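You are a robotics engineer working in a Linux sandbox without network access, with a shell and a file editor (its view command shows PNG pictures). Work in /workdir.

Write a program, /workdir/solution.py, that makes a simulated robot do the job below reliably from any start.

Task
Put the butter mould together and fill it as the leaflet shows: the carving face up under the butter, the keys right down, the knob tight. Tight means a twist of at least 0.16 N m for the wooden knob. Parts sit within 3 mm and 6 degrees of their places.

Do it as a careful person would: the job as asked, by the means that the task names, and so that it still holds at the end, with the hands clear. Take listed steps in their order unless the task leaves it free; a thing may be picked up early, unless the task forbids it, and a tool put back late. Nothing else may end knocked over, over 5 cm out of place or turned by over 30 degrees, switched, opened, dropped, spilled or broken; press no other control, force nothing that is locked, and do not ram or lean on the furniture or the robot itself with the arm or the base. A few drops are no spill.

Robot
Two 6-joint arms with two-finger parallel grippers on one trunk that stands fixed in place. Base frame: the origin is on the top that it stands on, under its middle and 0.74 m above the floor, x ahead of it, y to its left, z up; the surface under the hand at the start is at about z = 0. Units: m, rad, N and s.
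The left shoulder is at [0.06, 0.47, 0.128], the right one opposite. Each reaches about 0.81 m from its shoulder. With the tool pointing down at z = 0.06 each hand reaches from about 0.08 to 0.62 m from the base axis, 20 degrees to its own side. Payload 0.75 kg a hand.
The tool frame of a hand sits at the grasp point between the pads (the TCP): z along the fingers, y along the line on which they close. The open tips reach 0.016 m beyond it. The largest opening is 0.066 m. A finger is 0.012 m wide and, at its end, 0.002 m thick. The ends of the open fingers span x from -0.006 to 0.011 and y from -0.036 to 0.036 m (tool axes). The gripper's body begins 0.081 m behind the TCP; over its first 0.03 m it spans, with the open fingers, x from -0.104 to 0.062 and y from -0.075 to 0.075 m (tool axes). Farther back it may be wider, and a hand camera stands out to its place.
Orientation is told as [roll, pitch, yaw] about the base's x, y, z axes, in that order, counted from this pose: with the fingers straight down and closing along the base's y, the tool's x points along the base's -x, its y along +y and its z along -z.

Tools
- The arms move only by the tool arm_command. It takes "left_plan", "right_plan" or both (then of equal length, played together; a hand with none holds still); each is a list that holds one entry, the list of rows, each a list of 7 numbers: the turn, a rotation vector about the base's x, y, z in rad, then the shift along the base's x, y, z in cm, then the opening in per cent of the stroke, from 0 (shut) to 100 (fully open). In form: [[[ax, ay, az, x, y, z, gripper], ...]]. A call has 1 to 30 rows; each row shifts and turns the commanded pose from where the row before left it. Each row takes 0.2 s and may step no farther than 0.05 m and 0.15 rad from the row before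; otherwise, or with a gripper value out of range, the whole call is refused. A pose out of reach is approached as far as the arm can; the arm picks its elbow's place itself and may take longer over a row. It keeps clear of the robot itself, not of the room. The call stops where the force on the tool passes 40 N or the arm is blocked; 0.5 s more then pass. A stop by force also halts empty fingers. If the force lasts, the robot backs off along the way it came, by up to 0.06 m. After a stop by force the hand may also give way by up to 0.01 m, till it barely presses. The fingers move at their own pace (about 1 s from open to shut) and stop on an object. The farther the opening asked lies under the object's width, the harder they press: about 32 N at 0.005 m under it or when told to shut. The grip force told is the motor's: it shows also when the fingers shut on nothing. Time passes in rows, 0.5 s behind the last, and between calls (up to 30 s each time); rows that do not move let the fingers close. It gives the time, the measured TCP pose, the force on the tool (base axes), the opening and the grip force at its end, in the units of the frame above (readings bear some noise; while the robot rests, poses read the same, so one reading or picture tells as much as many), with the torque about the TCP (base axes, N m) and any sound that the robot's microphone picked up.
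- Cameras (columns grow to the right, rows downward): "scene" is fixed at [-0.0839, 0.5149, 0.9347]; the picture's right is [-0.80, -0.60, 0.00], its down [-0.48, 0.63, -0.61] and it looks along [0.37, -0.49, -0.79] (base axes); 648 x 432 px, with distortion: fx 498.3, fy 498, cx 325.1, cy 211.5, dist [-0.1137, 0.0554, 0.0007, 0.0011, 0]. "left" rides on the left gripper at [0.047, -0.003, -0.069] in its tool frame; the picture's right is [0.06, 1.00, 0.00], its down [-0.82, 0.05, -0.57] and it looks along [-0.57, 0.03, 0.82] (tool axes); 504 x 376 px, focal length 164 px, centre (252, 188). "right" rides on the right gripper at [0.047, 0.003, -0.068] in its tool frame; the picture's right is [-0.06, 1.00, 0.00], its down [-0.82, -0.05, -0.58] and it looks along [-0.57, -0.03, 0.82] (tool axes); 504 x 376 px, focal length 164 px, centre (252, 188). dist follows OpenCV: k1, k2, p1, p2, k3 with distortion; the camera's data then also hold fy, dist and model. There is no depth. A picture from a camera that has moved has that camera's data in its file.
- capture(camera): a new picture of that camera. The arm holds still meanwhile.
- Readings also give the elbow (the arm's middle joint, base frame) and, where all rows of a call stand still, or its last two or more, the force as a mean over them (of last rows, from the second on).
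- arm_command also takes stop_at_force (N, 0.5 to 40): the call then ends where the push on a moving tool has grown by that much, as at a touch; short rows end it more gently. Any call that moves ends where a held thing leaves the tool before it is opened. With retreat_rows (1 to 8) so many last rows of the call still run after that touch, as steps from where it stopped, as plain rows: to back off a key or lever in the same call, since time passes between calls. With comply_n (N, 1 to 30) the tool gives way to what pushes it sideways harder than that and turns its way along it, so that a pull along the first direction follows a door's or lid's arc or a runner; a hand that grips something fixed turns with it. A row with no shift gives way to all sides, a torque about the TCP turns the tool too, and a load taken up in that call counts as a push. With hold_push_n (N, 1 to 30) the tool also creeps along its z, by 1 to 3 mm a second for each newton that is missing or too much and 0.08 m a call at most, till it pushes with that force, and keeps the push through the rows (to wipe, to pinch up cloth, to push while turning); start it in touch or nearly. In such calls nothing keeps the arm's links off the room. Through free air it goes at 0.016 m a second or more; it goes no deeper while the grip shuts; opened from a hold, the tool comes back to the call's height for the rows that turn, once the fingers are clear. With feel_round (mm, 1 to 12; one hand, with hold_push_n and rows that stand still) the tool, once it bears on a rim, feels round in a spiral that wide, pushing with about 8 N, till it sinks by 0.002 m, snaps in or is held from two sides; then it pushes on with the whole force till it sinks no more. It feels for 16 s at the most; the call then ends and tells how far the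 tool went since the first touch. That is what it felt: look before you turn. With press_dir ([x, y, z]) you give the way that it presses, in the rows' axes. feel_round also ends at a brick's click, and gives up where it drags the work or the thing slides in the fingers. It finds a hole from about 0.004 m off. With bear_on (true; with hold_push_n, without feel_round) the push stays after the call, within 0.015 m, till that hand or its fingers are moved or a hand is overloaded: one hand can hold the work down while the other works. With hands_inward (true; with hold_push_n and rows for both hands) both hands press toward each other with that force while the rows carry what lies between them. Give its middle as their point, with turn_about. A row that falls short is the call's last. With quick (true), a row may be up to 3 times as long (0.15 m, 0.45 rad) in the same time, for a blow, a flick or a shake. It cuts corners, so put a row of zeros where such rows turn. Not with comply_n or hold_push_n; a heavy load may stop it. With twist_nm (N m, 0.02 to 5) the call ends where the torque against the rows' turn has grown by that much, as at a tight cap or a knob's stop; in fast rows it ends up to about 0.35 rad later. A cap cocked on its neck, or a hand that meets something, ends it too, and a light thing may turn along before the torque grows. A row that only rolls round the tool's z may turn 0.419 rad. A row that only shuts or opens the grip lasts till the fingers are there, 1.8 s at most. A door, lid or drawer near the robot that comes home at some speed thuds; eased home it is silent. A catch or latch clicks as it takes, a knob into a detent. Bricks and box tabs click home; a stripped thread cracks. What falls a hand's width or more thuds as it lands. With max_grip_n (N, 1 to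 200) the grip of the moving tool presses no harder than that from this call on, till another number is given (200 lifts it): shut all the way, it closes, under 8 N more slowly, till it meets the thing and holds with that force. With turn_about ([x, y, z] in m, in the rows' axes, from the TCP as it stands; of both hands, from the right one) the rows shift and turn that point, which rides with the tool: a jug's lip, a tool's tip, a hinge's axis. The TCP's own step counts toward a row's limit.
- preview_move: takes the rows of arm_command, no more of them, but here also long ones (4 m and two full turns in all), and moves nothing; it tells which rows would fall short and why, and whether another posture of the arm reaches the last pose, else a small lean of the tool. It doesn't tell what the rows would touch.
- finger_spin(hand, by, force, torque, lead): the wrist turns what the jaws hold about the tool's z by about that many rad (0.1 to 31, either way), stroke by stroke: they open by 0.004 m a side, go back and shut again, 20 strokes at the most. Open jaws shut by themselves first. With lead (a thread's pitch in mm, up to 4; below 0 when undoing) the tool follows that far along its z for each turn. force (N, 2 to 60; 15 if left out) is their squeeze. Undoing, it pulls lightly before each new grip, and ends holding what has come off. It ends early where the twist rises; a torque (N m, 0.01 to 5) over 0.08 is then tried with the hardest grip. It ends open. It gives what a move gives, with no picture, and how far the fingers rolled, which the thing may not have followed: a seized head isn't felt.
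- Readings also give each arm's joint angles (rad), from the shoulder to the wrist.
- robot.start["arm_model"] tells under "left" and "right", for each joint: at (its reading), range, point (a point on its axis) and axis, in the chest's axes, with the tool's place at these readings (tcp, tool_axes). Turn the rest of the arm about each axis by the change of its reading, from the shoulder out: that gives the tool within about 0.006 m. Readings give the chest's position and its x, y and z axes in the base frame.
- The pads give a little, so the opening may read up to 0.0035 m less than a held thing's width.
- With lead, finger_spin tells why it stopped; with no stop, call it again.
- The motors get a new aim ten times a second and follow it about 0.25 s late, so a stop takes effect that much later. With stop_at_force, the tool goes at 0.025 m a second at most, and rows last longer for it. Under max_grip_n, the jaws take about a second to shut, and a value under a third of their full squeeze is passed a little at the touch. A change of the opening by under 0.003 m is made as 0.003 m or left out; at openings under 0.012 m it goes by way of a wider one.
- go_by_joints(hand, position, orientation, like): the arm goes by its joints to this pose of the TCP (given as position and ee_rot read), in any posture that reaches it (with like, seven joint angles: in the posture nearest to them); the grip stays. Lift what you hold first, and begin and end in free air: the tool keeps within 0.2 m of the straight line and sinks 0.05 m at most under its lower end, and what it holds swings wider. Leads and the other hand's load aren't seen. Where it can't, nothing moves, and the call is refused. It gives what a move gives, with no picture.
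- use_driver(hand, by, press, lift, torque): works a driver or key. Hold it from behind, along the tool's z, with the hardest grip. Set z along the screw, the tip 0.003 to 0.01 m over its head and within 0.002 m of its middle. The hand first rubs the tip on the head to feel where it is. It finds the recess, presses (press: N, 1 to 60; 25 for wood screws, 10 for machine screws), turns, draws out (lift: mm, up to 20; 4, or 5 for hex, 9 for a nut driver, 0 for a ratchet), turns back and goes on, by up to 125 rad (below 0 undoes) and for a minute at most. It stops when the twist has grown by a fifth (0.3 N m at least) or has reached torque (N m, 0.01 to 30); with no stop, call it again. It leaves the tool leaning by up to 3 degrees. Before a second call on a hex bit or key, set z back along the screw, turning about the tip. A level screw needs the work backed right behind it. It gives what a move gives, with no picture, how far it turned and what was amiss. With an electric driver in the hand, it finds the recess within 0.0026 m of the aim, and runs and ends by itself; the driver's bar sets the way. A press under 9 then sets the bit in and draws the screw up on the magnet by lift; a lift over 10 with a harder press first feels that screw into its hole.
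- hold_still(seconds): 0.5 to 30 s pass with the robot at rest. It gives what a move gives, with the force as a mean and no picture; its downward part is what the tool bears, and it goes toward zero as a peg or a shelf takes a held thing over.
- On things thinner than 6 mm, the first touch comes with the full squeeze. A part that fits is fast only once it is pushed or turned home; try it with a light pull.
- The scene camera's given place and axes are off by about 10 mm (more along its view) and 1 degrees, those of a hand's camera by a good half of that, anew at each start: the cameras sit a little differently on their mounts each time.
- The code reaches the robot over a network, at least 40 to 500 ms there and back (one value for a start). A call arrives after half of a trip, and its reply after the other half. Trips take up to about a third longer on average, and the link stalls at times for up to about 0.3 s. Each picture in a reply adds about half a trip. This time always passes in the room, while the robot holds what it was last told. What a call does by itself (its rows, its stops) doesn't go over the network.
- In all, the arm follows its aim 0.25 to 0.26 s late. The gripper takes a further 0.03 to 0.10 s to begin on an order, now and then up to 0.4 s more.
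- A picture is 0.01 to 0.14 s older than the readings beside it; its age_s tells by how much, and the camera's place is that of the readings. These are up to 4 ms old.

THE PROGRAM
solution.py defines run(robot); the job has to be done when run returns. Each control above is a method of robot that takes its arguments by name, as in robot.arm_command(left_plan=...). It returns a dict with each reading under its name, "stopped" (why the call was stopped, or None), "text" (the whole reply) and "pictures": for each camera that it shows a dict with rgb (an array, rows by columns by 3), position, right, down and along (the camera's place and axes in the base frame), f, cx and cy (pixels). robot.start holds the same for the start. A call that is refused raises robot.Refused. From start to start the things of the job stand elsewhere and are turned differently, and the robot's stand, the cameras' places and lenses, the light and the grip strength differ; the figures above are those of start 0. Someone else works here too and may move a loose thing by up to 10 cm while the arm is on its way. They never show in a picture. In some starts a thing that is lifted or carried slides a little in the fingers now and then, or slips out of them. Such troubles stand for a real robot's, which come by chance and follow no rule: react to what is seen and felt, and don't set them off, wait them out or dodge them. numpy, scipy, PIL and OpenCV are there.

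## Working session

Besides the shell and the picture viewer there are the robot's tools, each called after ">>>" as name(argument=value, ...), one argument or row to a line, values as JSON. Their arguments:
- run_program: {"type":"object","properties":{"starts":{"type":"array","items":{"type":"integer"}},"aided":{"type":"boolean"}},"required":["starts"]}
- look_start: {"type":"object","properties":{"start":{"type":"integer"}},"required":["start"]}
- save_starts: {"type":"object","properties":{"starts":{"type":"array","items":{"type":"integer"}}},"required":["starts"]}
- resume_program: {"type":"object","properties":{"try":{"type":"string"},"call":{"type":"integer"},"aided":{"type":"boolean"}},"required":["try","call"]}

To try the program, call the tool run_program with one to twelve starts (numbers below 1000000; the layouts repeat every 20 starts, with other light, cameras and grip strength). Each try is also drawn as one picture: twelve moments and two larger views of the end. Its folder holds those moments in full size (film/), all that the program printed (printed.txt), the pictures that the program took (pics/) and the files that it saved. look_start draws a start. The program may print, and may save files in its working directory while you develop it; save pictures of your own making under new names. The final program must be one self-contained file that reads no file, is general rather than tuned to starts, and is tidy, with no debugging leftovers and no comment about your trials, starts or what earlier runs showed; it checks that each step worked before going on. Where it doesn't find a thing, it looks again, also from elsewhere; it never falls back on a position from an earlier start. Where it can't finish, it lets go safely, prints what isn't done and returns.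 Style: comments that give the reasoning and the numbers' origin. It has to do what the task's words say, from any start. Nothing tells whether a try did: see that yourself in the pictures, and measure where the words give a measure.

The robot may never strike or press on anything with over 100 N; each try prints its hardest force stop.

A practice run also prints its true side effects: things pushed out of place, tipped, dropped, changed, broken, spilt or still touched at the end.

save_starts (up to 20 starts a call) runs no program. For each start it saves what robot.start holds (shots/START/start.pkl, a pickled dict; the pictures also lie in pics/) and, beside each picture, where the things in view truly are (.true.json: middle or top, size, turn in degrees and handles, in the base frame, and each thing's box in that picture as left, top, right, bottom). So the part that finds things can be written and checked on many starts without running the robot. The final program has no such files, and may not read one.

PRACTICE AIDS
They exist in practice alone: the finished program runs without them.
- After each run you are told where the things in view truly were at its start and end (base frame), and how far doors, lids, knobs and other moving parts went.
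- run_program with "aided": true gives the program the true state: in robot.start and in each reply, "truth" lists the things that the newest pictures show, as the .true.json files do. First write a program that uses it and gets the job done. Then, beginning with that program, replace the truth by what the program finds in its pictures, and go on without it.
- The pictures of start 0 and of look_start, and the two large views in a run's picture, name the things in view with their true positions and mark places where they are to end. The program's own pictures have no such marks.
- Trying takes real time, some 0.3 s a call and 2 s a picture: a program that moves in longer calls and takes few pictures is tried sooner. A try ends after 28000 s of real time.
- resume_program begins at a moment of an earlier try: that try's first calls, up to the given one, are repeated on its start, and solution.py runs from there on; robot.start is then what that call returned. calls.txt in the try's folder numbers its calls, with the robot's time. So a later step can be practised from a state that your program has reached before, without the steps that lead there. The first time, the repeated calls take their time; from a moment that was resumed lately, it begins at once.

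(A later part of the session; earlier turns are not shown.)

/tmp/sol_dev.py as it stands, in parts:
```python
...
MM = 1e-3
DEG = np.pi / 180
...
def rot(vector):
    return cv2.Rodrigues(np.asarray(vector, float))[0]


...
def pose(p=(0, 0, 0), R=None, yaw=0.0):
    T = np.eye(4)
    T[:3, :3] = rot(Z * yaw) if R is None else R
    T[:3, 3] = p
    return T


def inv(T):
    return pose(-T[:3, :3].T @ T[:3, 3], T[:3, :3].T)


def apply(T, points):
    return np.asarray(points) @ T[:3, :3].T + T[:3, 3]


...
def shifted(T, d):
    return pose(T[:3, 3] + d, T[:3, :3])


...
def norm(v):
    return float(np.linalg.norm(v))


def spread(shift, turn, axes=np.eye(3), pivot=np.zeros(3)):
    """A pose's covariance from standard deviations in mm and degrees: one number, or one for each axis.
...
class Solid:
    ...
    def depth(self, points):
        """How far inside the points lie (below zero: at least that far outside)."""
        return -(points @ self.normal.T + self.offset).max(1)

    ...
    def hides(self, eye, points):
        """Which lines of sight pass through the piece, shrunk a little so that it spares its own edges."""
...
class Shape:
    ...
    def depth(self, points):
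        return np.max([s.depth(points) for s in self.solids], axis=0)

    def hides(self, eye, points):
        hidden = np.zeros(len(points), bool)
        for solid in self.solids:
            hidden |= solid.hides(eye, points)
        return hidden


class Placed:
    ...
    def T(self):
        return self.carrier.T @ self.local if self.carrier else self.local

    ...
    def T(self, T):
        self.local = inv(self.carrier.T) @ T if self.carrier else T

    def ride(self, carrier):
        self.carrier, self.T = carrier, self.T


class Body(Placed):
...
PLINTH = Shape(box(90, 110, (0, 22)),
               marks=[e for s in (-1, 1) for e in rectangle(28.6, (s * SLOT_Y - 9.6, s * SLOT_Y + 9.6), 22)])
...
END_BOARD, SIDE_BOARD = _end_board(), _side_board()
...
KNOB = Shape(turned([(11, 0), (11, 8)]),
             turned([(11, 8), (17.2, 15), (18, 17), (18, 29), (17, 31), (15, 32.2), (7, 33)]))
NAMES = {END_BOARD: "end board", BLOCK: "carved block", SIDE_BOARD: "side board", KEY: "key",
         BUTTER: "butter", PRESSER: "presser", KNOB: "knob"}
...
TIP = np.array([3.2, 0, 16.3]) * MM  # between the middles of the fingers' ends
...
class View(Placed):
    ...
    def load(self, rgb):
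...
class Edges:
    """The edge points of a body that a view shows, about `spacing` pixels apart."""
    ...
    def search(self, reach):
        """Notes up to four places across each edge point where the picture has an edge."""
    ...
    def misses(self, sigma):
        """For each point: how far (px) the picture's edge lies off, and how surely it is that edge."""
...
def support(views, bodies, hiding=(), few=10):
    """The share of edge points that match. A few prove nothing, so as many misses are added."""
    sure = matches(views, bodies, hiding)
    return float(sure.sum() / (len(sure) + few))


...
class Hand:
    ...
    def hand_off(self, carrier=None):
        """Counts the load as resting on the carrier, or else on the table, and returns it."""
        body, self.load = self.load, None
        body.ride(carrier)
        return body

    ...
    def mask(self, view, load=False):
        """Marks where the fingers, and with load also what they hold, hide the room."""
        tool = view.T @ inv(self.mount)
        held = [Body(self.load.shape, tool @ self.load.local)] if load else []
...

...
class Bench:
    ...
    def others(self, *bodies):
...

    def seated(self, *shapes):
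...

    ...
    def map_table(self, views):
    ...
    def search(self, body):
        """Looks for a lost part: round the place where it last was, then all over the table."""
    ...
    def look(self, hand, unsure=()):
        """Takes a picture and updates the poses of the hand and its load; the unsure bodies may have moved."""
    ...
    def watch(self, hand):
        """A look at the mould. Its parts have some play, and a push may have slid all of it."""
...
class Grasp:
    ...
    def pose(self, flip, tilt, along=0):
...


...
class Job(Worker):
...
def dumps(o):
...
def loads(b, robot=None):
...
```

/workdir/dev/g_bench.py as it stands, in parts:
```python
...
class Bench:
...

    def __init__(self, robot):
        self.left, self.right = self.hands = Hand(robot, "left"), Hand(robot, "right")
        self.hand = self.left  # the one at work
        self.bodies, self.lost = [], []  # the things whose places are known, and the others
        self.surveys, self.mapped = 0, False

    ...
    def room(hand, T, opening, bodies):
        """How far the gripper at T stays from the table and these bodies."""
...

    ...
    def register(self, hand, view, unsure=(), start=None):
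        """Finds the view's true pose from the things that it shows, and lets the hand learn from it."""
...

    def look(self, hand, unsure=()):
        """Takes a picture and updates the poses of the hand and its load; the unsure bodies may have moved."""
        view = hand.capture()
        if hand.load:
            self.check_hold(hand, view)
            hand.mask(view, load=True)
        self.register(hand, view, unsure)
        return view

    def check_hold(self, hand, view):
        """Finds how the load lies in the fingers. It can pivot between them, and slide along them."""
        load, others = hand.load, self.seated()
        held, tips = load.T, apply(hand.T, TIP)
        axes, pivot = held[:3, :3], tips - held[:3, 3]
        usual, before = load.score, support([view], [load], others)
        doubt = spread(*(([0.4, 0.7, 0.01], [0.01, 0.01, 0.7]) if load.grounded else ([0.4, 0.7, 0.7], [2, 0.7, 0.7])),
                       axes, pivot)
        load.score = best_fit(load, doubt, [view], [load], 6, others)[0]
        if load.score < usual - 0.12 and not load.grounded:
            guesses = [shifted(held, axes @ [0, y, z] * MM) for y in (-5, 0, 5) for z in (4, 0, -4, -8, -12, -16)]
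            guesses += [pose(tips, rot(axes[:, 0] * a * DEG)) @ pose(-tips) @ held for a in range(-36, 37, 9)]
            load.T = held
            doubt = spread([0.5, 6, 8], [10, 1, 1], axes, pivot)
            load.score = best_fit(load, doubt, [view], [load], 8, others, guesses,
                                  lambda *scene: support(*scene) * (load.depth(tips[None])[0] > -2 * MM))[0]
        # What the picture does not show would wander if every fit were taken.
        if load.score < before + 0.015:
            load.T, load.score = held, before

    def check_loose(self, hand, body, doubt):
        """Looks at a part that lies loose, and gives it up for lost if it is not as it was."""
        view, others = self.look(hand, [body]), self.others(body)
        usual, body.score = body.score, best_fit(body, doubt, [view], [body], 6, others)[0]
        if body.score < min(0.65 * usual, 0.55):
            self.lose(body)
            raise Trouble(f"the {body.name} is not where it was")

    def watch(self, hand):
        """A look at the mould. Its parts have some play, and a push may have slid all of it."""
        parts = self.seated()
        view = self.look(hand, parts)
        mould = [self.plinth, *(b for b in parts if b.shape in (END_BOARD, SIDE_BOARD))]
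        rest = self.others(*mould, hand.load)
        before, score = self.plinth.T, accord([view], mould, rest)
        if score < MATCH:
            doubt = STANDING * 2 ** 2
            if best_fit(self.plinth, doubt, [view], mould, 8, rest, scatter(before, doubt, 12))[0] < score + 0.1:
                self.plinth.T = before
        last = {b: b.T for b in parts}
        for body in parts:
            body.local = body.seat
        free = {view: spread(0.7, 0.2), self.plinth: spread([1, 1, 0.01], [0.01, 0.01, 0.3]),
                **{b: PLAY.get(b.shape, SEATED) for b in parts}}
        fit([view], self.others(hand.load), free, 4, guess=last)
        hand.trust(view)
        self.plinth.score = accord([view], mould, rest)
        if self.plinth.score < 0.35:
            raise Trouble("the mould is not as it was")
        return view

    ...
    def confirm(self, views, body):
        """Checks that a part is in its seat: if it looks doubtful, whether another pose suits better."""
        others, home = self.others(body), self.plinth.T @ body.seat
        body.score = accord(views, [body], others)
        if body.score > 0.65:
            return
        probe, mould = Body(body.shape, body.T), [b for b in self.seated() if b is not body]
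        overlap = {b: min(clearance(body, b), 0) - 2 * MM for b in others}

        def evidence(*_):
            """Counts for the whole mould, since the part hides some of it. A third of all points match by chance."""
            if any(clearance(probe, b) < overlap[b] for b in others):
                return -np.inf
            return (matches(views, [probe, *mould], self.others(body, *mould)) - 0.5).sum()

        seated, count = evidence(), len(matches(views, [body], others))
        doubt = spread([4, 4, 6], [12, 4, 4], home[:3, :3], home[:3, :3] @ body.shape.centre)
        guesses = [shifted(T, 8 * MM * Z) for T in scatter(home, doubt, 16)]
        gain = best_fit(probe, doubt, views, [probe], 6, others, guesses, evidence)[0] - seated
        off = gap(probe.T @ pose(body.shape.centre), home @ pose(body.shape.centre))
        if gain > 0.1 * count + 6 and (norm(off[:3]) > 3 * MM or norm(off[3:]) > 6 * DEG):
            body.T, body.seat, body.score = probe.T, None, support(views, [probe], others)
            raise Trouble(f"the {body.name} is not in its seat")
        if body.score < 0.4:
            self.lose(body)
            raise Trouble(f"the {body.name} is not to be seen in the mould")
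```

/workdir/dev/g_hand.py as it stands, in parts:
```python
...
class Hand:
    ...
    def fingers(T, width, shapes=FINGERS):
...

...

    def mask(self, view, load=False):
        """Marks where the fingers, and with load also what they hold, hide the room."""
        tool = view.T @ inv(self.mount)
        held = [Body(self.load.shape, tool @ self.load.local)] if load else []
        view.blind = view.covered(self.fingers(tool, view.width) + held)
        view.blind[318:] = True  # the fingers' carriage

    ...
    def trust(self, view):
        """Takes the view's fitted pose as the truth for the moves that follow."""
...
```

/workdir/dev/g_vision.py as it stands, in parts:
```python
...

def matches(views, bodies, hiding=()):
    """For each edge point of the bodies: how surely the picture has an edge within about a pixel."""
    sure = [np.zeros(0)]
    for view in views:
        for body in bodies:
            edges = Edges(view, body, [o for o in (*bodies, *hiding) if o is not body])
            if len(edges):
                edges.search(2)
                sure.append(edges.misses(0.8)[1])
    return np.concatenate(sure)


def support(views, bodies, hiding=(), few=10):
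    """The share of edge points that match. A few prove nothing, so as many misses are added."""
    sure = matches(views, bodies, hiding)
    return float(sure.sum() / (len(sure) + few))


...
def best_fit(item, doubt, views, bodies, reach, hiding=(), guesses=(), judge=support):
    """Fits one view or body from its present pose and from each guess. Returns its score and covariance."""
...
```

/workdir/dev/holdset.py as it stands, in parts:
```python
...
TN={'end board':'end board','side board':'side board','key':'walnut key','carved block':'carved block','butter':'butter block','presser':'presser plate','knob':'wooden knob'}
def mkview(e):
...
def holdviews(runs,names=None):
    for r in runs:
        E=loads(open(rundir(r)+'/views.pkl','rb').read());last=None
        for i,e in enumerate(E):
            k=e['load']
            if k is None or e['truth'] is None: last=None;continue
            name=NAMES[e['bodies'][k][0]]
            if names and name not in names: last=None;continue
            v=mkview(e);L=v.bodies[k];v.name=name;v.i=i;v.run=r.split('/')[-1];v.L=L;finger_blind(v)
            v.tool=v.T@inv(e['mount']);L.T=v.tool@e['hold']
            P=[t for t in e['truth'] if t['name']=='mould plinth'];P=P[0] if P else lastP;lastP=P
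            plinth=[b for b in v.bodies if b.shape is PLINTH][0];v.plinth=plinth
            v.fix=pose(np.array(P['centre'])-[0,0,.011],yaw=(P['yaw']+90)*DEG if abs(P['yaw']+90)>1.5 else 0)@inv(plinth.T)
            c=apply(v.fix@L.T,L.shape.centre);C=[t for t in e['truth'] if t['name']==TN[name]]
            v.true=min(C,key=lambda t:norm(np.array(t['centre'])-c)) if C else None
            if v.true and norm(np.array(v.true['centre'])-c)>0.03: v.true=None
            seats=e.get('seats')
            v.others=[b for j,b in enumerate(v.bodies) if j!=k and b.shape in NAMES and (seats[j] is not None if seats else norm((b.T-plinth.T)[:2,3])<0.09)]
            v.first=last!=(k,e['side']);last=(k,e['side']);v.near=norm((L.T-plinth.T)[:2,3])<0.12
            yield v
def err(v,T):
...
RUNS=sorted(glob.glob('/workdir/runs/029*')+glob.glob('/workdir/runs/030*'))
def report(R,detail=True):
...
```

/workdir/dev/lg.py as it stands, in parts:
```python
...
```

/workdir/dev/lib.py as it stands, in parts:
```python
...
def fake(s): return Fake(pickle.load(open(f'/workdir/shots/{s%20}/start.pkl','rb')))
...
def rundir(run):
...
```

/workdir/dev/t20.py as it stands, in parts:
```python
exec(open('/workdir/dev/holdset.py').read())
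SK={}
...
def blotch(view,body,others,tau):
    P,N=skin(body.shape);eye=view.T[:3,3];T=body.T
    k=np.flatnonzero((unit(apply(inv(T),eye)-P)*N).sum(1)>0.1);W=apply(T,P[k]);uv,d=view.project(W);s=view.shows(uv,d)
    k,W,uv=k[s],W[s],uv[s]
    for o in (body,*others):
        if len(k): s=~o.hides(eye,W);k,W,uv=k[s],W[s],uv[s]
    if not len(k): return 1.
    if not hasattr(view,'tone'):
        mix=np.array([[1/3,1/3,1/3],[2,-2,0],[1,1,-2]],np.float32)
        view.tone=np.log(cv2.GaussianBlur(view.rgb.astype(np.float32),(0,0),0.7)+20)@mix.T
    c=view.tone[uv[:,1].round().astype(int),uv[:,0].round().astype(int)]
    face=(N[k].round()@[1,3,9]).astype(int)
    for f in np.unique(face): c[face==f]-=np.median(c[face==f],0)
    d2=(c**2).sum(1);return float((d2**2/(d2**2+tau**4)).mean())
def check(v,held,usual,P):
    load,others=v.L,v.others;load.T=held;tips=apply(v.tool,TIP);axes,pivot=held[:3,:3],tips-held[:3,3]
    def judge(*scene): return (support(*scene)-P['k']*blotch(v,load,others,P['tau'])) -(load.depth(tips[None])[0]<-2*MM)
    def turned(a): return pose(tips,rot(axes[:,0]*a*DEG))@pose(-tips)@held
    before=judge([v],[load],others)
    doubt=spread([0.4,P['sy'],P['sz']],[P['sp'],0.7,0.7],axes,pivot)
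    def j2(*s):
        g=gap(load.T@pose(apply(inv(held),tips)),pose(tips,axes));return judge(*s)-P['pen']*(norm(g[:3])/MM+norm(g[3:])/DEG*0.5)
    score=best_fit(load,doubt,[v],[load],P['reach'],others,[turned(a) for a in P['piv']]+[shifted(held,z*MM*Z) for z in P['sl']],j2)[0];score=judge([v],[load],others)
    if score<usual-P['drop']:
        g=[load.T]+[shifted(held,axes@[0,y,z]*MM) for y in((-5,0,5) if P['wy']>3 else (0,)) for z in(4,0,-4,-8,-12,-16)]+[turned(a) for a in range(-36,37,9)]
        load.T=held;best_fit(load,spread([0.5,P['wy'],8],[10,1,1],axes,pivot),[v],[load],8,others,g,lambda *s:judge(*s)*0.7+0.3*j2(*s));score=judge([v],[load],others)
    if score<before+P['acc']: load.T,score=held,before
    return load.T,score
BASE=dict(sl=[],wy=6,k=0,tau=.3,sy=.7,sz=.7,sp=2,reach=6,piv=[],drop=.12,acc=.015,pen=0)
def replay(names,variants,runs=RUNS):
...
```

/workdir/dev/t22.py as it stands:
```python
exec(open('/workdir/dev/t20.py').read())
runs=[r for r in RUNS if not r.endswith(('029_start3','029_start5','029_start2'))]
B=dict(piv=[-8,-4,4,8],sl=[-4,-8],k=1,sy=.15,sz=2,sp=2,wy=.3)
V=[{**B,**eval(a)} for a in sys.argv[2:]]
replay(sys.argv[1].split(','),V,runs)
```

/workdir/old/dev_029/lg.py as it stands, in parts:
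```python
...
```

View /workdir/pics/a.png

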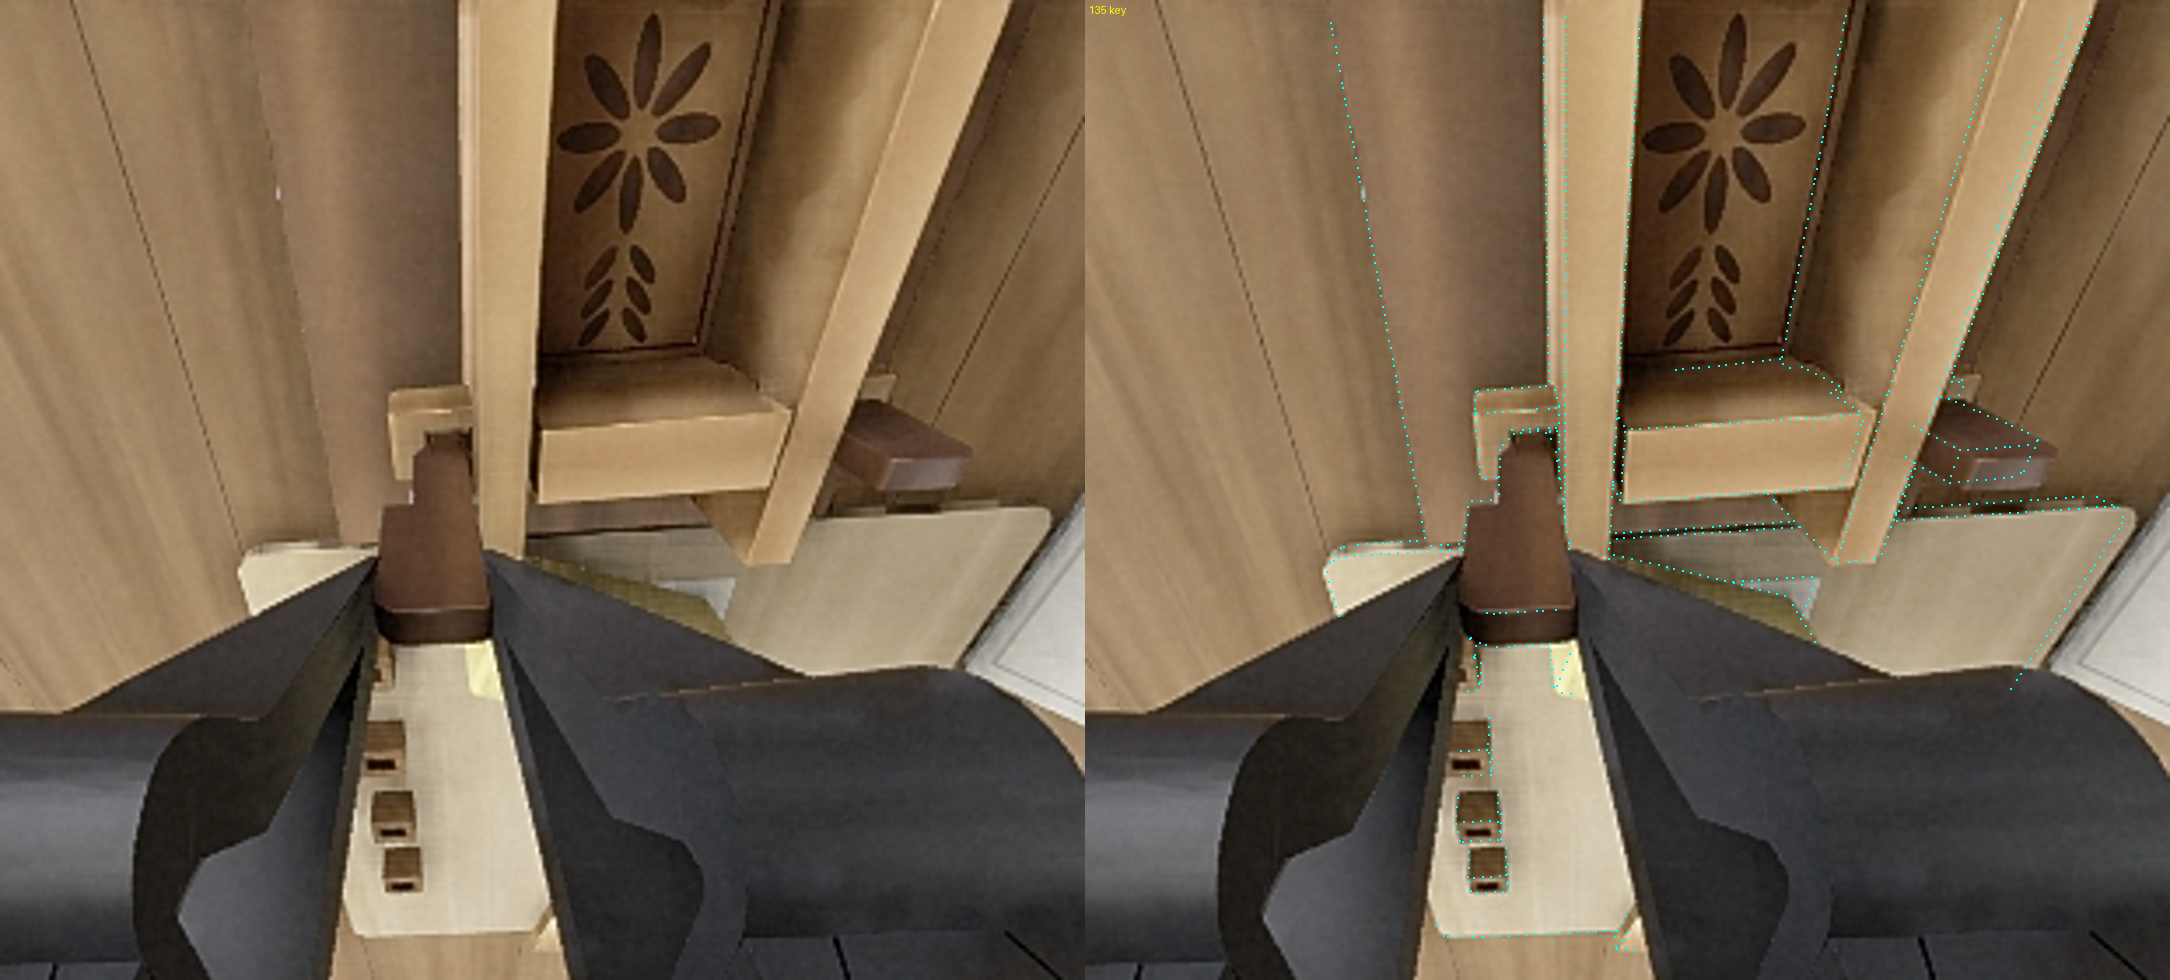

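```bash
cd /workdir; python3 dev/lg.py 030_start7 3 | cut -c1-230; python3 - <<'E'
s=open('dev/t20.py').read()
s=s.replace("    if not len(k): return 1.\n","""    if not len(k): return 1.
    if tau>1:
        e=Edges(view,body,others)
        if len(e): uv=uv[np.linalg.norm(uv[:,None]-e.uv,axis=2).min(1)>2.5]
        if not len(uv): return 1.
        r,c=uv[:,1].round().astype(int),uv[:,0].round().astype(int);g2=(view.gx[r,c]**2+view.gy[r,c]**2).sum(1)
        return float((g2**2/(g2**2+tau**4)).mean())
""")
open('dev/t20.py','w').write(s)
E
(timeout 570 python3 dev/t22.py key 'dict(tau=4,k=1)' 'dict(tau=4,k=2)' 'dict(tau=6,k=2)' > /tmp/a.txt &  timeout 570 python3 dev/t22.py key 'dict(tau=.45,k=1)' 'dict(tau=.45,k=2)' 'dict(tau=6,k=1)' > /tmp/b.txt; wait); cut -c1-520 /tmp/a.txt /tmp/b.txt
```

```text
107 ===== 3 carved block
107 plan left carved block 3.9 0.0 z [0. -0.3 -1.0] x [-0. -1.0 0.3]
109 travel l off [0.0 -1.8 -1.2] [-0.1 -0.2 0.2] q2 1.8 tw -0.0 w 65.1
110 look#39 0.83 | carved block 0.83 at [116.7 389.9 -12.1] [-0.1 -1.1 -9.2]
111 move l off [0.0 -0.5 -0.3] [0.1 0.1 0.2] q2 1.8 tw -0.0 w 65.1
112 look#40 0.84 | carved block 0.84 at [116.6 389.9 -11.8] [-0.1 -1.0 -9.2]
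113 move l off [-0.1 0.2 0.0] [0.1 -0.3 0.3] q2 1.8 tw -0.0 w 65.1
114 grip 0 -> 54.0 29.2
115 move l off [-0.9 1.1 -4.0] [0.3 0.3 -0.2] q2 1.8 tw 0.0 w 54.0
116 true carved [0.5, 0.3, 0.0] 81.0 0;
116 look#41 0.80 | load 0.83 at [116.2 390.7 19.1] [-0.2 -0.2 -9.5] tips [0.1 -1.4 3.9] [-14.5 -0.9 0.3]
117 travel l off [-0.3 0.1 0.2] [0.1 -0.1 -0.1] q2 1.2 tw -0.1 w 53.9
118 true carved [0.3, -0.1, 0.1] 91.0 22;
118 look#42 0.82 | load 0.80 at [0.4 -4.8 107.2] [-21.9 -0.5 0.5] tips [0.1 -1.4 6.3] [-14.9 -0.4 0.1] | mould 0.84 at [0.5 -0.4 0.1] | now [0.5 -5.2 107.4] [-21.8 -0.5 0.6] | en [0.3 -0.1 -0.0 0.1 0.3 0.2] | en [0.4 -0.0 -0.0 0.3
119 bring miss [2.1 -0.4 -0.2] now [-2.1 -1.9 87.2] [-21.8 0.0 0.3] trim [0. 0. 0.]
120 true carved [0.3, -0.1, 0.1] 90.0 21;
120 look#43 0.79 | load 0.79 at [-1.9 -2.4 87.5] [-21.9 0.1 0.3] tips [0.1 -1.4 6.3] [-14.9 -0.4 0.1] | mould 0.83 at [0.5 -0.7 0.1] | now [-2.0 -2.2 87.5] [-21.9 0.0 0.3] | en [0.2 -0.2 -0.1 0.3 0.3 -0.3] | en [0.2 -0.1 -0.1 -0.0
121 bring miss [0.6 0.2 -0.1] now [-0.6 -2.4 49.1] [-21.9 -0.2 0.3] trim [0. 0. 0.]
122 true carved [0.3, -0.1, 0.1] 90.0 21;
122 look#44 0.82 | load 0.79 at [-0.4 -3.4 49.4] [-21.9 -0.2 0.2] tips [0.1 -1.4 6.3] [-14.9 -0.4 0.1] | mould 0.85 at [0.7 -0.8 0.0] | now [-0.5 -3.2 49.4] [-21.9 -0.2 0.2] | en [-0.0 -0.3 -0.0 0.3 0.2 -0.3] | en [0.3 -0.1 -0.1 -
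123 bring miss [0.6 0.2 -0.7] now [-0.6 -2.5 23.6] [-22.0 -0.2 0.5] trim [0. 0. 0.]
124 true carved [0.3, -0.1, 0.1] 90.0 27;
124 look#45 0.66 | load 0.75 at [-0.6 -2.8 22.7] [-24.1 0.4 0.0] tips [0.8 -2.1 8.0] [-12.5 -1.1 0.7] | mould 0.75 at [0.5 -0.6 0.1] | now [-0.7 -3.1 22.4] [-24.2 0.4 0.] | en [0.6 -0.3 0.1 -0.1 0.6 -0.1] | en [0.1 0.4 0.2 -0.4 0.
125 bring miss [1.5 -0.9 0.9] now [-1.5 -0.3 11.7] [-10.6 0.1 -0.] trim [0. 0. 0.]
126 true carved [0.3, -0.1, 0.0] 90.0 14;
126 look#46 0.64 | load 0.81 at [-1.0 -2.3 11.1] [-12.6 -0.7 0.3] tips [1.3 -2.2 9.2] [-10.6 -0.3 0.1] | mould 0.76 at [0.7 -1.1 0.1] | now [-1.2 -1.6 10.9] [-12.6 -0.8 0.3] | en [0.2 -0.8 0.1 0.5 -0.0 0.] | en [0.4 0.6 0.1 -1.0 0
127 bring miss [-1.7 -1.6 -1.5] now [1.7 1.6 4.0] [0.3 -0.2 -0.1] trim [0. 0. 0.]
128 bring miss [-1.6 -1.7 0.1] now [1.6 1.7 0.8] [0.4 -0.2 -0.0] trim [0. 0. 0.]
129 bring miss [-1.9 -1.4 -2.0] now [1.9 1.4 -0.2] [0.3 -0.3 0.0] trim [0. 0. 0.]
130 true carved [0.3, -0.1, 0.0] 90.0 1;
130 look#47 0.62 | load 0.81 at [2.3 0.1 0.1] [0.4 -0.2 0.0] tips [1.3 -2.2 9.2] [-10.6 -0.3 0.1]
130 wide plinth 0.0 to 0.76 at [-0.0 -1.1 -0.0 -0.0 -0.0 -0.1] | mould 0.77 at [0.8 -2.3 0.1] | now [2.3 1.1 0.1] [0.4 -0.2 0.0] | en [-0. -0.3 -0.0 1.0 -0.1 0.2] | en [0.3 0.3 0.1 -1.0 0.0 -0.]
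131 move l off [0.4 -0.2 6.0] [-0.4 -0.3 0.] q2 0.5 tw -0.0 w 53.9
132 grip 64 -> 63.8 0.0
133 move l off [-2.3 -0.5 -2.5] [0.3 0.3 -0.2] q2 0.5 tw -0.0 w 63.8
134 true end [0.3, -0.2, 0.1] -90.0 9; carved [0.3, -0.1, 0.0] 90.0 0;
134 look#48 0.80
134 wide plinth 0.0 to 0.61 at [-0.1 -2.2 0. -0. 0. 0.2] | mould 0.65 at [0.6 -4.6 0.2] | en [-0.2 -0.6 0.1 0.8 0.2 0.8] | en [-0.1 0.7 0.1 -1.0 0.2 0.2] | ca [0.7 0.7 0.1 -0.7 0.2 -0.2]
135 travel l off [-0.6 -1.2 -0.6] [0.2 -0. 0.4] q2 0.8 tw 0.0 w 63.8
136 look#49 0.66 | mould 0.83 at [1.5 -2.4 0.2] | en [-0.7 -0.6 0.3 7.1 -0.3 0.3] | en [-1.0 -0.1 -0.0 -0.3 -0.1 0.] | ca [1.8 0.4 0.1 0.4 1.1 -1.3]
136 wide carved block 273.7 to 339.12 at [1.3 -3.8 2.6 -1.2 4.7 0.9]
136 TROUBLE the carved block is not in its seat
137 grip 74 -> 63.8 0.0
===== {'piv': [-8, -4, 4, 8], 'sl': [-4, -8], 'k': 1, 'sy': 0.15, 'sz': 2, 'sp': 2, 'wy': 0.3, 'tau': 4}
key 262 mean [ 0.02  0.57  0.18 -0.25] sd [0.49 1.01 1.01 1.28]
   bad 20 9_start10#81[0.5 2.8 0.6 3.2] 9_start6#101[ 0.1 -0.9 -0.   3.8] 9_start7#76[ 0.  -1.7  2.4  0.9] 9_start9#89[-0.3  0.   3.  -0.6] 9_start9#93[ 0.1 -0.3  0.3 -2.5] 0_start4#95[1.4 0.3 2.8 0.3] 0_start7#114[0.4 2.3 3.3 0.8] 0_start7#115[-0.6  2.6  1.9 -1.7] 0_start7#116[-0.7  4.5  1.6 -0.3] 0_start7#117[-1.   3.7  0.8 -3.6] 0_start7#118[-0.6  4.8  0.  -2.2] 0_start7#119[-0.6  3.7 -0.4 -6.9] 0_start7#120[-1.3  4.8 -1.8 -3.6] 0_start7#121[-1.3  5.7 -1.2 -8.2]
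===== {'piv': [-8, -4, 4, 8], 'sl': [-4, -8], 'k': 2, 'sy': 0.15, 'sz': 2, 'sp': 2, 'wy': 0.3, 'tau': 4}
key 262 mean [0.02 0.3  0.15 0.29] sd [0.47 1.69 1.38 2.87]
   bad 22 9_start10#81[0.5 2.8 0.6 3.2] 9_start6#101[ 0.1 -0.8  0.   3.5] 9_start9#89[-0.3  0.2  2.8 -0.5] 9_start9#93[ 0.1 -0.2  0.1 -2.7] 0_start4#95[1.4 0.4 2.7 0.4] 0_start7#114[0.4 2.3 3.3 0.8] 0_start7#115[-0.7 -0.4  3.6  3.1] 0_start7#116[-0.9  0.3  4.   4.1] 0_start7#117[-1.3 -0.3  3.4  4.2] 0_start7#118[-0.6 -0.3  3.   4.3] 0_start7#119[-0.6 -1.3  2.7  3.7] 0_start7#120[-0.3 -1.5  1.8  4.6] 0_start7#126[-0.7 -3.8  0.1  4.7] 0_start7#127[ -0.9 -22.2   0.1  40.3]
===== {'piv': [-8, -4, 4, 8], 'sl': [-4, -8], 'k': 2, 'sy': 0.15, 'sz': 2, 'sp': 2, 'wy': 0.3, 'tau': 6}
key 262 mean [ 0.02  0.49  0.17 -0.28] sd [0.48 1.08 1.04 1.3 ]
   bad 23 9_start10#81[0.5 2.8 0.6 3.1] 9_start6#101[ 0.1 -0.9 -0.   3.8] 9_start7#76[ 0.1 -1.6  2.4  0.8] 9_start9#89[-0.3  0.   3.  -0.6] 9_start9#93[ 0.1 -0.3  0.3 -2.5] 0_start4#110[-0.5 -2.1 -1.5 -0.8] 0_start4#111[-0.3 -2.4 -0.5 -1.8] 0_start4#112[-0.6 -2.7 -1.3 -1.7] 0_start4#113[-0.9 -2.  -1.2 -5.5] 0_start7#114[0.4 2.3 3.3 0.8] 0_start7#115[-0.6  2.6  1.9 -1.7] 0_start7#116[-0.7  4.5  1.6 -0.3] 0_start7#117[-1.   3.7  0.8 -3.7] 0_start7#118[-0.6  4.8  0.  -2.2]
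===== {'piv': [-8, -4, 4, 8], 'sl': [-4, -8], 'k': 1, 'sy': 0.15, 'sz': 2, 'sp': 2, 'wy': 0.3, 'tau': 0.45}
key 262 mean [ 0.05  0.59  0.18 -0.31] sd [0.46 0.96 0.91 1.5 ]
   bad 17 9_start15#80[-1.  -1.7  0.1  4.8] 9_start7#76[ 0.3 -1.3  2.4  0.3] 9_start9#89[-0.3  0.   3.  -0.6] 0_start4#95[1.5 0.4 2.5 0.3] 0_start7#104[-0.1  0.6 -0.8  3.3] 0_start7#114[0.4 2.3 3.3 0.8] 0_start7#116[-0.4  2.6  2.6 -0.5] 0_start7#125[-0.5  1.8  1.5 -2.4] 0_start7#127[-0.5 -0.2 -2.4 -2.4] 0_start7#135[0.8 3.  5.5 3.1] 0_start7#136[ 1.7  2.4  2.5 -2.1] 0_start7#137[ 0.7  3.3  1.  -3.7] 0_start7#138[ 0.6  3.2  0.7 -5.6] 0_start7#139[ 1.   5.6 -0.3 -7.4]
===== {'piv': [-8, -4, 4, 8], 'sl': [-4, -8], 'k': 2, 'sy': 0.15, 'sz': 2, 'sp': 2, 'wy': 0.3, 'tau': 0.45}
key 262 mean [ 0.05  0.66 -0.06  0.58] sd [0.47 1.01 1.84 2.06]
   bad 43 9_start15#80[-1.1 -1.8  0.1  4.9] 9_start15#109[ 0.1  0.5 -0.1  2.3] 9_start15#110[0.3 0.6 0.4 2.4] 9_start6#109[ 0.4  3.8 -5.5  6.8] 9_start6#110[ 0.5  3.2 -5.4  7.1] 9_start6#111[-0.5  3.2 -5.3  8.2] 9_start6#112[-0.2  3.4 -4.9  8.4] 9_start6#113[-0.1  2.8 -5.6  6.6] 9_start6#114[-0.4  2.9 -5.5  5.8] 9_start7#76[ 0.3 -1.3  2.4  0.3] 9_start8#107[ 0.3  2.9 -4.9  6.3] 9_start8#108[ 0.5  3.7 -5.1  7.1] 9_start8#109[ 0.6  3.2 -4.8  7.4] 9_start8#110[ 0.   2.9 -4.8  6.9]
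===== {'piv': [-8, -4, 4, 8], 'sl': [-4, -8], 'k': 1, 'sy': 0.15, 'sz': 2, 'sp': 2, 'wy': 0.3, 'tau': 6}
key 262 mean [ 0.02  0.5   0.16 -0.32] sd [0.49 1.07 1.01 1.38]
   bad 25 9_start10#81[0.5 2.8 0.6 3.1] 9_start15#107[ 0.4 -1.2 -0.7 -2.8] 9_start6#101[ 0.1 -0.9 -0.   3.8] 9_start7#76[ 0.  -1.7  2.4  0.9] 9_start9#89[-0.3  0.   3.  -0.6] 9_start9#93[ 0.1 -0.3  0.3 -2.5] 0_start4#108[-0.4 -0.8 -0.7 -2.4] 0_start4#109[-0.1 -0.9 -1.1 -2.3] 0_start4#111[-0.5 -1.2 -0.1 -3.5] 0_start4#112[-0.7 -2.9 -1.3 -1.4] 0_start4#113[-0.7 -1.9 -1.2 -5.4] 0_start7#114[0.4 2.3 3.3 0.8] 0_start7#115[-0.6  2.6  1.9 -1.7] 0_start7#116[-0.7  4.5  1.6 -0.3]
```

```bash
cd /workdir; python3 - <<'E'
s=open('dev/t20.py').read()
s=s.replace("def check(v,held","""def behind(v):
    if not hasattr(v,'bg'):
        B=[b for b in v.bodies if b is not v.L];P=[np.zeros((0,3))];S=[np.zeros(0)]
        for b in v.others+[v.plinth]:
            e=Edges(v,b,[o for o in B if o is not b])
            if len(e): e.search(2);_,sure,_,w=e.misses(0.8);P.append(w);S.append(sure)
        v.bg=np.vstack(P),np.concatenate(S)
    return v.bg
def covering(v,load,others,base):
    P,S=behind(v);h=load.hides(v.T[:3,3],P)
    return np.maximum(S[h]-base,0).sum()/(len(Edges(v,load,others))+10)
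def check(v,held""")
s=s.replace("-P['k']*blotch(v,load,others,P['tau']))","-(P['k'] and P['k']*blotch(v,load,others,P['tau']))-(P['c'] and P['c']*covering(v,load,others,P['base'])))")
s=s.replace("BASE=dict(","BASE=dict(c=0,base=.3,")
open('dev/t20.py','w').write(s)
E
(timeout 570 python3 dev/t22.py key 'dict(k=0,c=1)' 'dict(k=0,c=2,base=.5)' 'dict(k=0,c=2)' > /tmp/a.txt &  timeout 570 python3 dev/t22.py key 'dict(k=.5,c=1)' 'dict(k=.5,c=1,pen=.005)' 'dict(k=0,c=1,base=0)' > /tmp/b.txt; wait); cut -c1-520 /tmp/a.txt /tmp/b.txt
```

```text
===== {'piv': [-8, -4, 4, 8], 'sl': [-4, -8], 'k': 0, 'sy': 0.15, 'sz': 2, 'sp': 2, 'wy': 0.3, 'c': 1}
key 262 mean [ 0.02  0.49  0.16 -0.38] sd [0.48 1.09 1.06 1.3 ]
   bad 28 9_start15#107[ 0.4 -1.1 -0.8 -2.8] 9_start15#108[-0.1 -1.6 -1.2 -2.3] 9_start7#76[ 0.  -1.6  2.4  0.9] 9_start9#89[-0.3  0.   3.  -0.6] 9_start9#93[ 0.1 -0.3  0.3 -2.5] 0_start4#95[1.4 0.3 2.8 0.3] 0_start4#106[ 0.1 -1.  -0.6  2.3] 0_start4#109[-0.2 -2.  -1.4 -0. ] 0_start4#110[-0.7 -2.  -1.8 -1. ] 0_start4#111[-0.5 -2.4 -0.8 -1.7] 0_start4#112[-0.8 -2.7 -1.6 -1.7] 0_start4#113[-0.8 -1.7 -1.4 -5.1] 0_start7#114[0.3 2.2 3.4 0.6] 0_start7#115[-0.6  2.6  1.9 -1.8]
===== {'piv': [-8, -4, 4, 8], 'sl': [-4, -8], 'k': 0, 'sy': 0.15, 'sz': 2, 'sp': 2, 'wy': 0.3, 'c': 2, 'base': 0.5}
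key 262 mean [ 0.02  0.44  0.21 -0.26] sd [0.46 0.95 1.06 1.07]
   bad 23 9_start7#76[ 0.  -1.6  2.4  0.9] 9_start9#89[-0.3  0.   3.  -0.6] 9_start9#93[ 0.1 -0.3  0.3 -2.5] 0_start4#95[1.4 0.3 2.8 0.3] 0_start4#106[ 0.1 -1.  -0.6  2.3] 0_start4#110[-0.6 -1.8 -1.8 -1.4] 0_start4#111[-0.5 -2.2 -0.7 -2.1] 0_start4#112[-0.8 -2.5 -1.5 -2. ] 0_start4#113[-0.8 -1.6 -1.4 -4.7] 0_start7#114[0.3 2.2 3.4 0.6] 0_start7#115[-0.6  2.6  1.9 -1.8] 0_start7#116[-0.7  3.6  1.9 -1.9] 0_start7#117[-1.1  3.8  0.9 -3.8] 0_start7#118[-0.6  4.8  0.  -2.2]
===== {'piv': [-8, -4, 4, 8], 'sl': [-4, -8], 'k': 0, 'sy': 0.15, 'sz': 2, 'sp': 2, 'wy': 0.3, 'c': 2}
key 262 mean [ 0.03  0.5   0.27 -0.04] sd [0.45 0.81 1.08 0.96]
   bad 17 9_start15#109[ 0.1  0.5 -0.   2.3] 9_start7#76[-0.  -1.7  2.4  1. ] 9_start9#89[-0.3  0.   3.  -0.6] 0_start4#88[0.8 1.7 0.2 3.6] 0_start4#95[1.4 0.3 2.8 0.3] 0_start4#106[ 0.1 -1.  -0.6  2.3] 0_start4#108[-0.4 -2.  -1.2 -0.8] 0_start7#114[0.3 2.2 3.4 0.6] 0_start7#116[-0.5  2.5  2.7 -0.5] 0_start7#127[-0.6 -0.2 -2.4 -2.6] 0_start7#135[0.4 2.1 6.  0.6] 0_start7#136[ 1.6  1.5  3.3 -0.8] 0_start7#137[0.4 0.2 3.6 2.7] 0_start7#138[0.7 0.5 3.2 1.5]
===== {'piv': [-8, -4, 4, 8], 'sl': [-4, -8], 'k': 0.5, 'sy': 0.15, 'sz': 2, 'sp': 2, 'wy': 0.3, 'c': 1}
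key 262 mean [ 0.05  0.55  0.24 -0.15] sd [0.46 0.79 1.03 0.97]
   bad 13 9_start7#76[ 0.3 -1.3  2.4  0.3] 9_start9#89[-0.3  0.   3.  -0.6] 0_start4#95[1.4 0.4 2.7 0.4] 0_start7#114[0.3 2.2 3.4 0.6] 0_start7#116[-0.5  2.5  2.7 -0.5] 0_start7#125[-0.5  1.8  1.5 -2.4] 0_start7#127[-0.5 -0.2 -2.4 -2.4] 0_start7#135[0.3 2.1 6.1 0.6] 0_start7#136[ 1.6  1.5  3.1 -1. ] 0_start7#137[ 0.5  2.3  2.1 -3. ] 0_start7#139[ 0.8  3.2  2.2 -1.1] 0_start7#140[ 0.9  2.9  2.6 -4.5] 0_start7#142[ 0.3 -3.2 -6.2 10.2]
===== {'piv': [-8, -4, 4, 8], 'sl': [-4, -8], 'k': 0.5, 'sy': 0.15, 'sz': 2, 'sp': 2, 'wy': 0.3, 'c': 1, 'pen': 0.005}
key 262 mean [ 0.05  0.55  0.24 -0.14] sd [0.46 0.79 1.03 0.96]
   bad 13 9_start7#76[ 0.3 -1.3  2.4  0.3] 9_start9#89[-0.3  0.   3.  -0.6] 0_start4#95[1.4 0.4 2.7 0.4] 0_start7#114[0.3 2.2 3.4 0.6] 0_start7#116[-0.5  2.5  2.7 -0.5] 0_start7#125[-0.5  1.8  1.5 -2.4] 0_start7#127[-0.5 -0.2 -2.4 -2.4] 0_start7#135[0.3 2.1 6.1 0.6] 0_start7#136[ 1.6  1.5  3.1 -1. ] 0_start7#137[ 0.5  2.3  2.1 -3. ] 0_start7#139[ 0.8  3.2  2.2 -1.1] 0_start7#140[ 0.9  2.9  2.6 -4.5] 0_start7#142[ 0.3 -3.2 -6.2 10.2]
===== {'piv': [-8, -4, 4, 8], 'sl': [-4, -8], 'k': 0, 'sy': 0.15, 'sz': 2, 'sp': 2, 'wy': 0.3, 'c': 1, 'base': 0}
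key 262 mean [ 0.03  0.51  0.24 -0.15] sd [0.46 0.84 1.04 0.96]
   bad 15 9_start15#109[ 0.1  0.5 -0.   2.3] 9_start7#76[-0.  -1.7  2.4  1. ] 9_start9#89[-0.3  0.   3.  -0.6] 0_start4#95[1.4 0.3 2.8 0.3] 0_start4#106[ 0.1 -1.  -0.6  2.3] 0_start4#108[-0.4 -2.  -1.2 -0.8] 0_start7#114[0.3 2.2 3.4 0.6] 0_start7#116[-0.6  2.9  2.4 -1.5] 0_start7#127[-0.6 -0.2 -2.4 -2.6] 0_start7#135[0.4 2.1 6.  0.6] 0_start7#136[ 1.6  1.5  3.1 -1. ] 0_start7#137[ 0.5  2.3  2.1 -3. ] 0_start7#139[ 0.8  3.2  2.2 -1.1] 0_start7#140[ 0.9  2.9  2.6 -4.5]
```

```bash
cd /workdir; cat > dev/replay.py <<'E'
exec(open('/workdir/dev/holdset.py').read())
import time
def entries(run): return loads(open(rundir(run)+'/views.pkl','rb').read())
def startno(run): return int(rundir(run).split('start')[-1])
def mapped_job(run):
    """A job mapped by the present code from the run's survey pictures (cached)."""
    f=f"/tmp/mapped_{os.path.basename(rundir(run))}.pkl"
    if not os.path.exists(f):
        E=[e for e in entries(run) if e['label'].startswith('survey')][-18:]
        job=Job(fake(startno(run)));V={h:[] for h in job.hands}
        for e in E:
            h=job.left if e['side']=='left' else job.right;v=mkview(e);h.lens=e['lens'];h.lenses=[e['lens']];h.q=e['q'];v.T=h.T@h.mount;h.mask(v);V[h].append(v)
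        job.map_table(V)
        for h in job.hands: h.robot=None
        open(f,'wb').write(dumps(job))
    return loads(open(f,'rb').read())
def replay(run,Cls=None,own_hold=True,names=None):
    job=mapped_job(run)
    if Cls: job.__class__=Cls
    E=entries(run);lastP=None;prev=None;out=[];n=0
    for i,e in enumerate(E):
        if e['label'].startswith('survey') or 'glance' in e['label']: continue
        h=job.left if e['side']=='left' else job.right
        rp=[T for s,T,_ in e['bodies'] if s is PLINTH][0];to=job.plinth.T@inv(rp)
        def mine(shape,T): return min((b for b in job.bodies if b.shape is shape and b.seat is None),key=lambda b:(b.carrier is not h,norm((b.T-T)[:3,3])),default=None)
        v=mkview(e);h.q=e['q'];h.width=e['width']
        if h.load and e['load'] is None:
            b=h.hand_off(job.plinth);T=to@min((T for s,T,_ in e['bodies'] if s is b.shape),key=lambda T:norm((to@T-b.T)[:3,3]))
            seat=min((s[1] for s in job.steps if s[0] is b.shape),key=lambda s:norm((job.plinth.T@s-T)[:3,3]))
            if norm((job.plinth.T@seat-T)[:3,3])<0.012:
                b.seat=seat if b.shape is not KNOB else inv(job.plinth.T)@T;b.local=b.seat
            else: b.ride(None);b.T=T
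        if e['load'] is not None and not h.load:
            s,T,_=e['bodies'][e['load']];b=mine(s,to@T)
            if b is None: break
            b.ride(h);b.local=e['hold'];h.load=b;b.score=.75;n=0
        if h.load and (not own_hold or h.load.shape is SIDE_BOARD): h.load.local=e['hold']
        for b in job.seated(KNOB): b.seat=b.local=inv(rp)@[T for s,T,_ in e['bodies'] if s is KNOB][0]
        def capture():
            v.T=h.T@h.mount;h.mask(v);return v
        h.capture=capture;job.hand=h;pre=h.T;near=norm((h.T-job.plinth.T)[:2,3])<0.13
        try:
            if near: job.watch(h)
            elif h.load: job.look(h)
            else:
                b=min((b for b in job.bodies if b.shape in NAMES and b.seat is None),key=lambda b:norm((b.T-h.T)[:3,3]));job.look(h,[b])
        except Trouble as t: print(run,i,t)
        r=dict(run=os.path.basename(rundir(run)),i=i,near=near,jump=(apply(h.T,[0,0,.05])-apply(pre,[0,0,.05]))/MM,score=support([v],job.others(h.load)) if near else 0,err=None,name=None)
        if h.load and e['truth'] and near:
            P=[t for t in e['truth'] if t['name']=='mould plinth'];P=P[0] if P else lastP;lastP=P
            v.fix=pose(np.array(P['centre'])-[0,0,.011],yaw=(P['yaw']+90)*DEG if abs(P['yaw']+90)>1.5 else 0)@inv(job.plinth.T);v.L=h.load
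            c=apply(v.fix@h.load.T,h.load.shape.centre);C=[t for t in e['truth'] if t['name']==TN[h.load.name]]
            v.true=min(C,key=lambda t:norm(np.array(t['centre'])-c)) if C else None
            r['err']=err(v,h.load.T);r['name']=h.load.name
        out.append(r);del h.capture
    return out
def summary(R,detail=True):
    N=[r for r in R if r['near']];J=np.array([r['jump'] for r in N])
    print('jumps rms',np.sqrt((J**2).mean(0)),'>2mm',(np.linalg.norm(J,axis=1)>2).sum(),'of',len(J),'score',np.mean([r['score'] for r in N]).round(3),*[f"{r['run'][2:]}#{r['i']}{r['jump'].round(1)}" for r in N if norm(r['jump'])>2.3][:12])
    report([(r['name'],r['run'],r['i'],r['err']) for r in R if r['err'] is not None],detail)
GOOD=[r for r in RUNS if not r.endswith(('029_start3','029_start5','029_start2','029_start0','029_start4'))]
E
cat > dev/t24.py <<'E'
exec(open('/workdir/dev/replay.py').read())
for r in GOOD[int(sys.argv[1])::2]:
    t=time.time();mapped_job(r);print(r,time.time()-t)
E
(timeout 570 python3 dev/t24.py 0 & timeout 570 python3 dev/t24.py 1; wait)
```

```text
/workdir/runs/029_start11 40.098310470581055
/workdir/runs/029_start6 42.32448148727417
/workdir/runs/029_start8 47.81957817077637
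/workdir/runs/030_start4 44.07357096672058
/workdir/runs/029_start10 40.361088037490845
/workdir/runs/029_start15 42.370502948760986
/workdir/runs/029_start7 47.06990194320679
/workdir/runs/029_start9 44.509753942489624
/workdir/runs/030_start7 27.26317596435547
```

```bash
cd /workdir; mkdir -p old/dev_030; cp dev/g_*.py old/dev_030/; python3 - <<'E'
s=open('dev/g_bench.py').read()
a=s.index("    def look(self, hand, unsure=()):");b=s.index("    def check_loose(")
s=s[:a]+'''    def look(self, hand, unsure=()):
        """Takes a picture and updates the poses of the hand and its load; the unsure bodies may have moved."""
        view = hand.capture()
        hand.mask(view, hand.load)
        self.register(hand, view, unsure)
        hand.trust(view)
        if hand.load:
            self.check_hold(hand, view)
            hand.mask(view, hand.load)
        return view

    def check_hold(self, hand, view):
        """Finds how the load lies in the fingers: it may slide down, and a touch makes it pivot."""
        load, mould = hand.load, self.seated()
        held, tips = load.T, apply(hand.T, TIP)
        axes, pivot = held[:3, :3], tips - held[:3, 3]
        hand.mask(view)
        behind, sure = evidence([view], [self.plinth, *mould], self.others(load, self.plinth, *mould))

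        def judge(*scene):
            """The load cannot hide an edge of the mould that the picture shows, nor lie beside the fingers."""
            own, hidden = matches(*scene), sure[load.hides(view.T[:3, 3], behind)]
            return (own.sum() - hidden.sum()) / (len(own) + 10) - (load.depth(tips[None])[0] < -2 * MM)

        def attempt(shift, turn, slides=(), pivots=()):
            guesses = [shifted(held, -z * MM * Z) for z in slides]
            guesses += [pose(tips, rot(axes[:, 0] * a * DEG)) @ pose(-tips) @ held for a in pivots]
            load.T = held
            return best_fit(load, spread(shift, turn, axes, pivot), [view], [load], 6, mould, guesses, judge)[0], load.T

        before = judge([view], [load], mould)
        if load.grounded:
            score, T = attempt([0.4, 0.7, 0.01], [0.01, 0.01, 0.7])
        else:
            score, T = attempt([0.4, 0.15, 2], [2, 0.5, 0.5], (4, 8), (-8, -4, 4, 8))
            if score < load.score - 0.12:
                score, T = max((score, T), attempt([0.5, 2, 4], [5, 1, 1], (-4, 12, 16), range(-36, 37, 8)),
                               key=lambda t: t[0])
        # What the picture does not show would wander if every fit were taken.
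        load.score, load.T = (score, T) if score > before + 0.02 else (before, held)

'''+s[b:]
s=s.replace("view = self.look(hand, parts)","view = self.look(hand)")
s=s.replace("        def evidence(*_):","        def tally(*_):").replace("seated, count = evidence(),","seated, count = tally(),").replace("guesses, evidence)[0]","guesses, tally)[0]")
open('dev/g_bench.py','w').write(s)
s=open('dev/g_vision.py').read()
a=s.index("def matches(");b=s.index("def support(")
s=s[:a]+'''def evidence(views, bodies, hiding=()):
    """The bodies' edge points in view, and for each how surely the picture has an edge within about a pixel."""
    points, sure = [np.zeros((0, 3))], [np.zeros(0)]
    for view in views:
        for body in bodies:
            edges = Edges(view, body, [o for o in (*bodies, *hiding) if o is not body])
            if len(edges):
                edges.search(2)
                points.append(apply(body.T, edges.local))
                sure.append(edges.misses(0.8)[1])
    return np.vstack(points), np.concatenate(sure)


def matches(views, bodies, hiding=()):
    return evidence(views, bodies, hiding)[1]


'''+s[b:]
open('dev/g_vision.py','w').write(s)
s=open('dev/g_hand.py').read()
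s=s.replace('''    def mask(self, view, load=False):
        """Marks where the fingers, and with load also what they hold, hide the room."""''','''    def mask(self, view, load=None):
        """Marks where the fingers and this load of theirs hide the room."""''').replace("[Body(self.load.shape, tool @ self.load.local)] if load else []","[Body(load.shape, tool @ load.local)] if load else []")
open('dev/g_hand.py','w').write(s)
E
cat > dev/t25.py <<'E'
exec(open('/workdir/dev/replay.py').read())
import inspect,textwrap
SRC=open('/workdir/dev/g_bench.py').read()
def variant(*subs):
    s=SRC
    for a,b in subs:
        assert a in s,a
        s=s.replace(a,b)
    g=dict(globals());exec(s,g);B=g['Bench']
    return type('V',(Job,),{k:v for k,v in B.__dict__.items() if callable(v) and not isinstance(v,staticmethod) and k!='__init__'})
VAR=eval(open('/workdir/dev/variants.txt').read())
for k in sys.argv[1:]:
    C=variant(*VAR[k]);t=time.time();R=[x for r in GOOD for x in replay(r,C,own_hold='fixed' not in k)];print('=====',k,int(time.time()-t));summary(R);pickle.dump(R,open(f'/tmp/R_{k}.pkl','wb'));sys.stdout.flush()
E
cat > dev/variants.txt <<'E'
dict(new=[],oldreg=[("view = self.look(hand)","view = self.look(hand, parts)")])
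E
(timeout 570 python3 dev/t25.py new > /tmp/a.txt 2>&1 &  timeout 570 python3 dev/t25.py oldreg > /tmp/b.txt 2>&1; wait); cut -c1-600 /tmp/a.txt /tmp/b.txt
```

```text
(no output)
```

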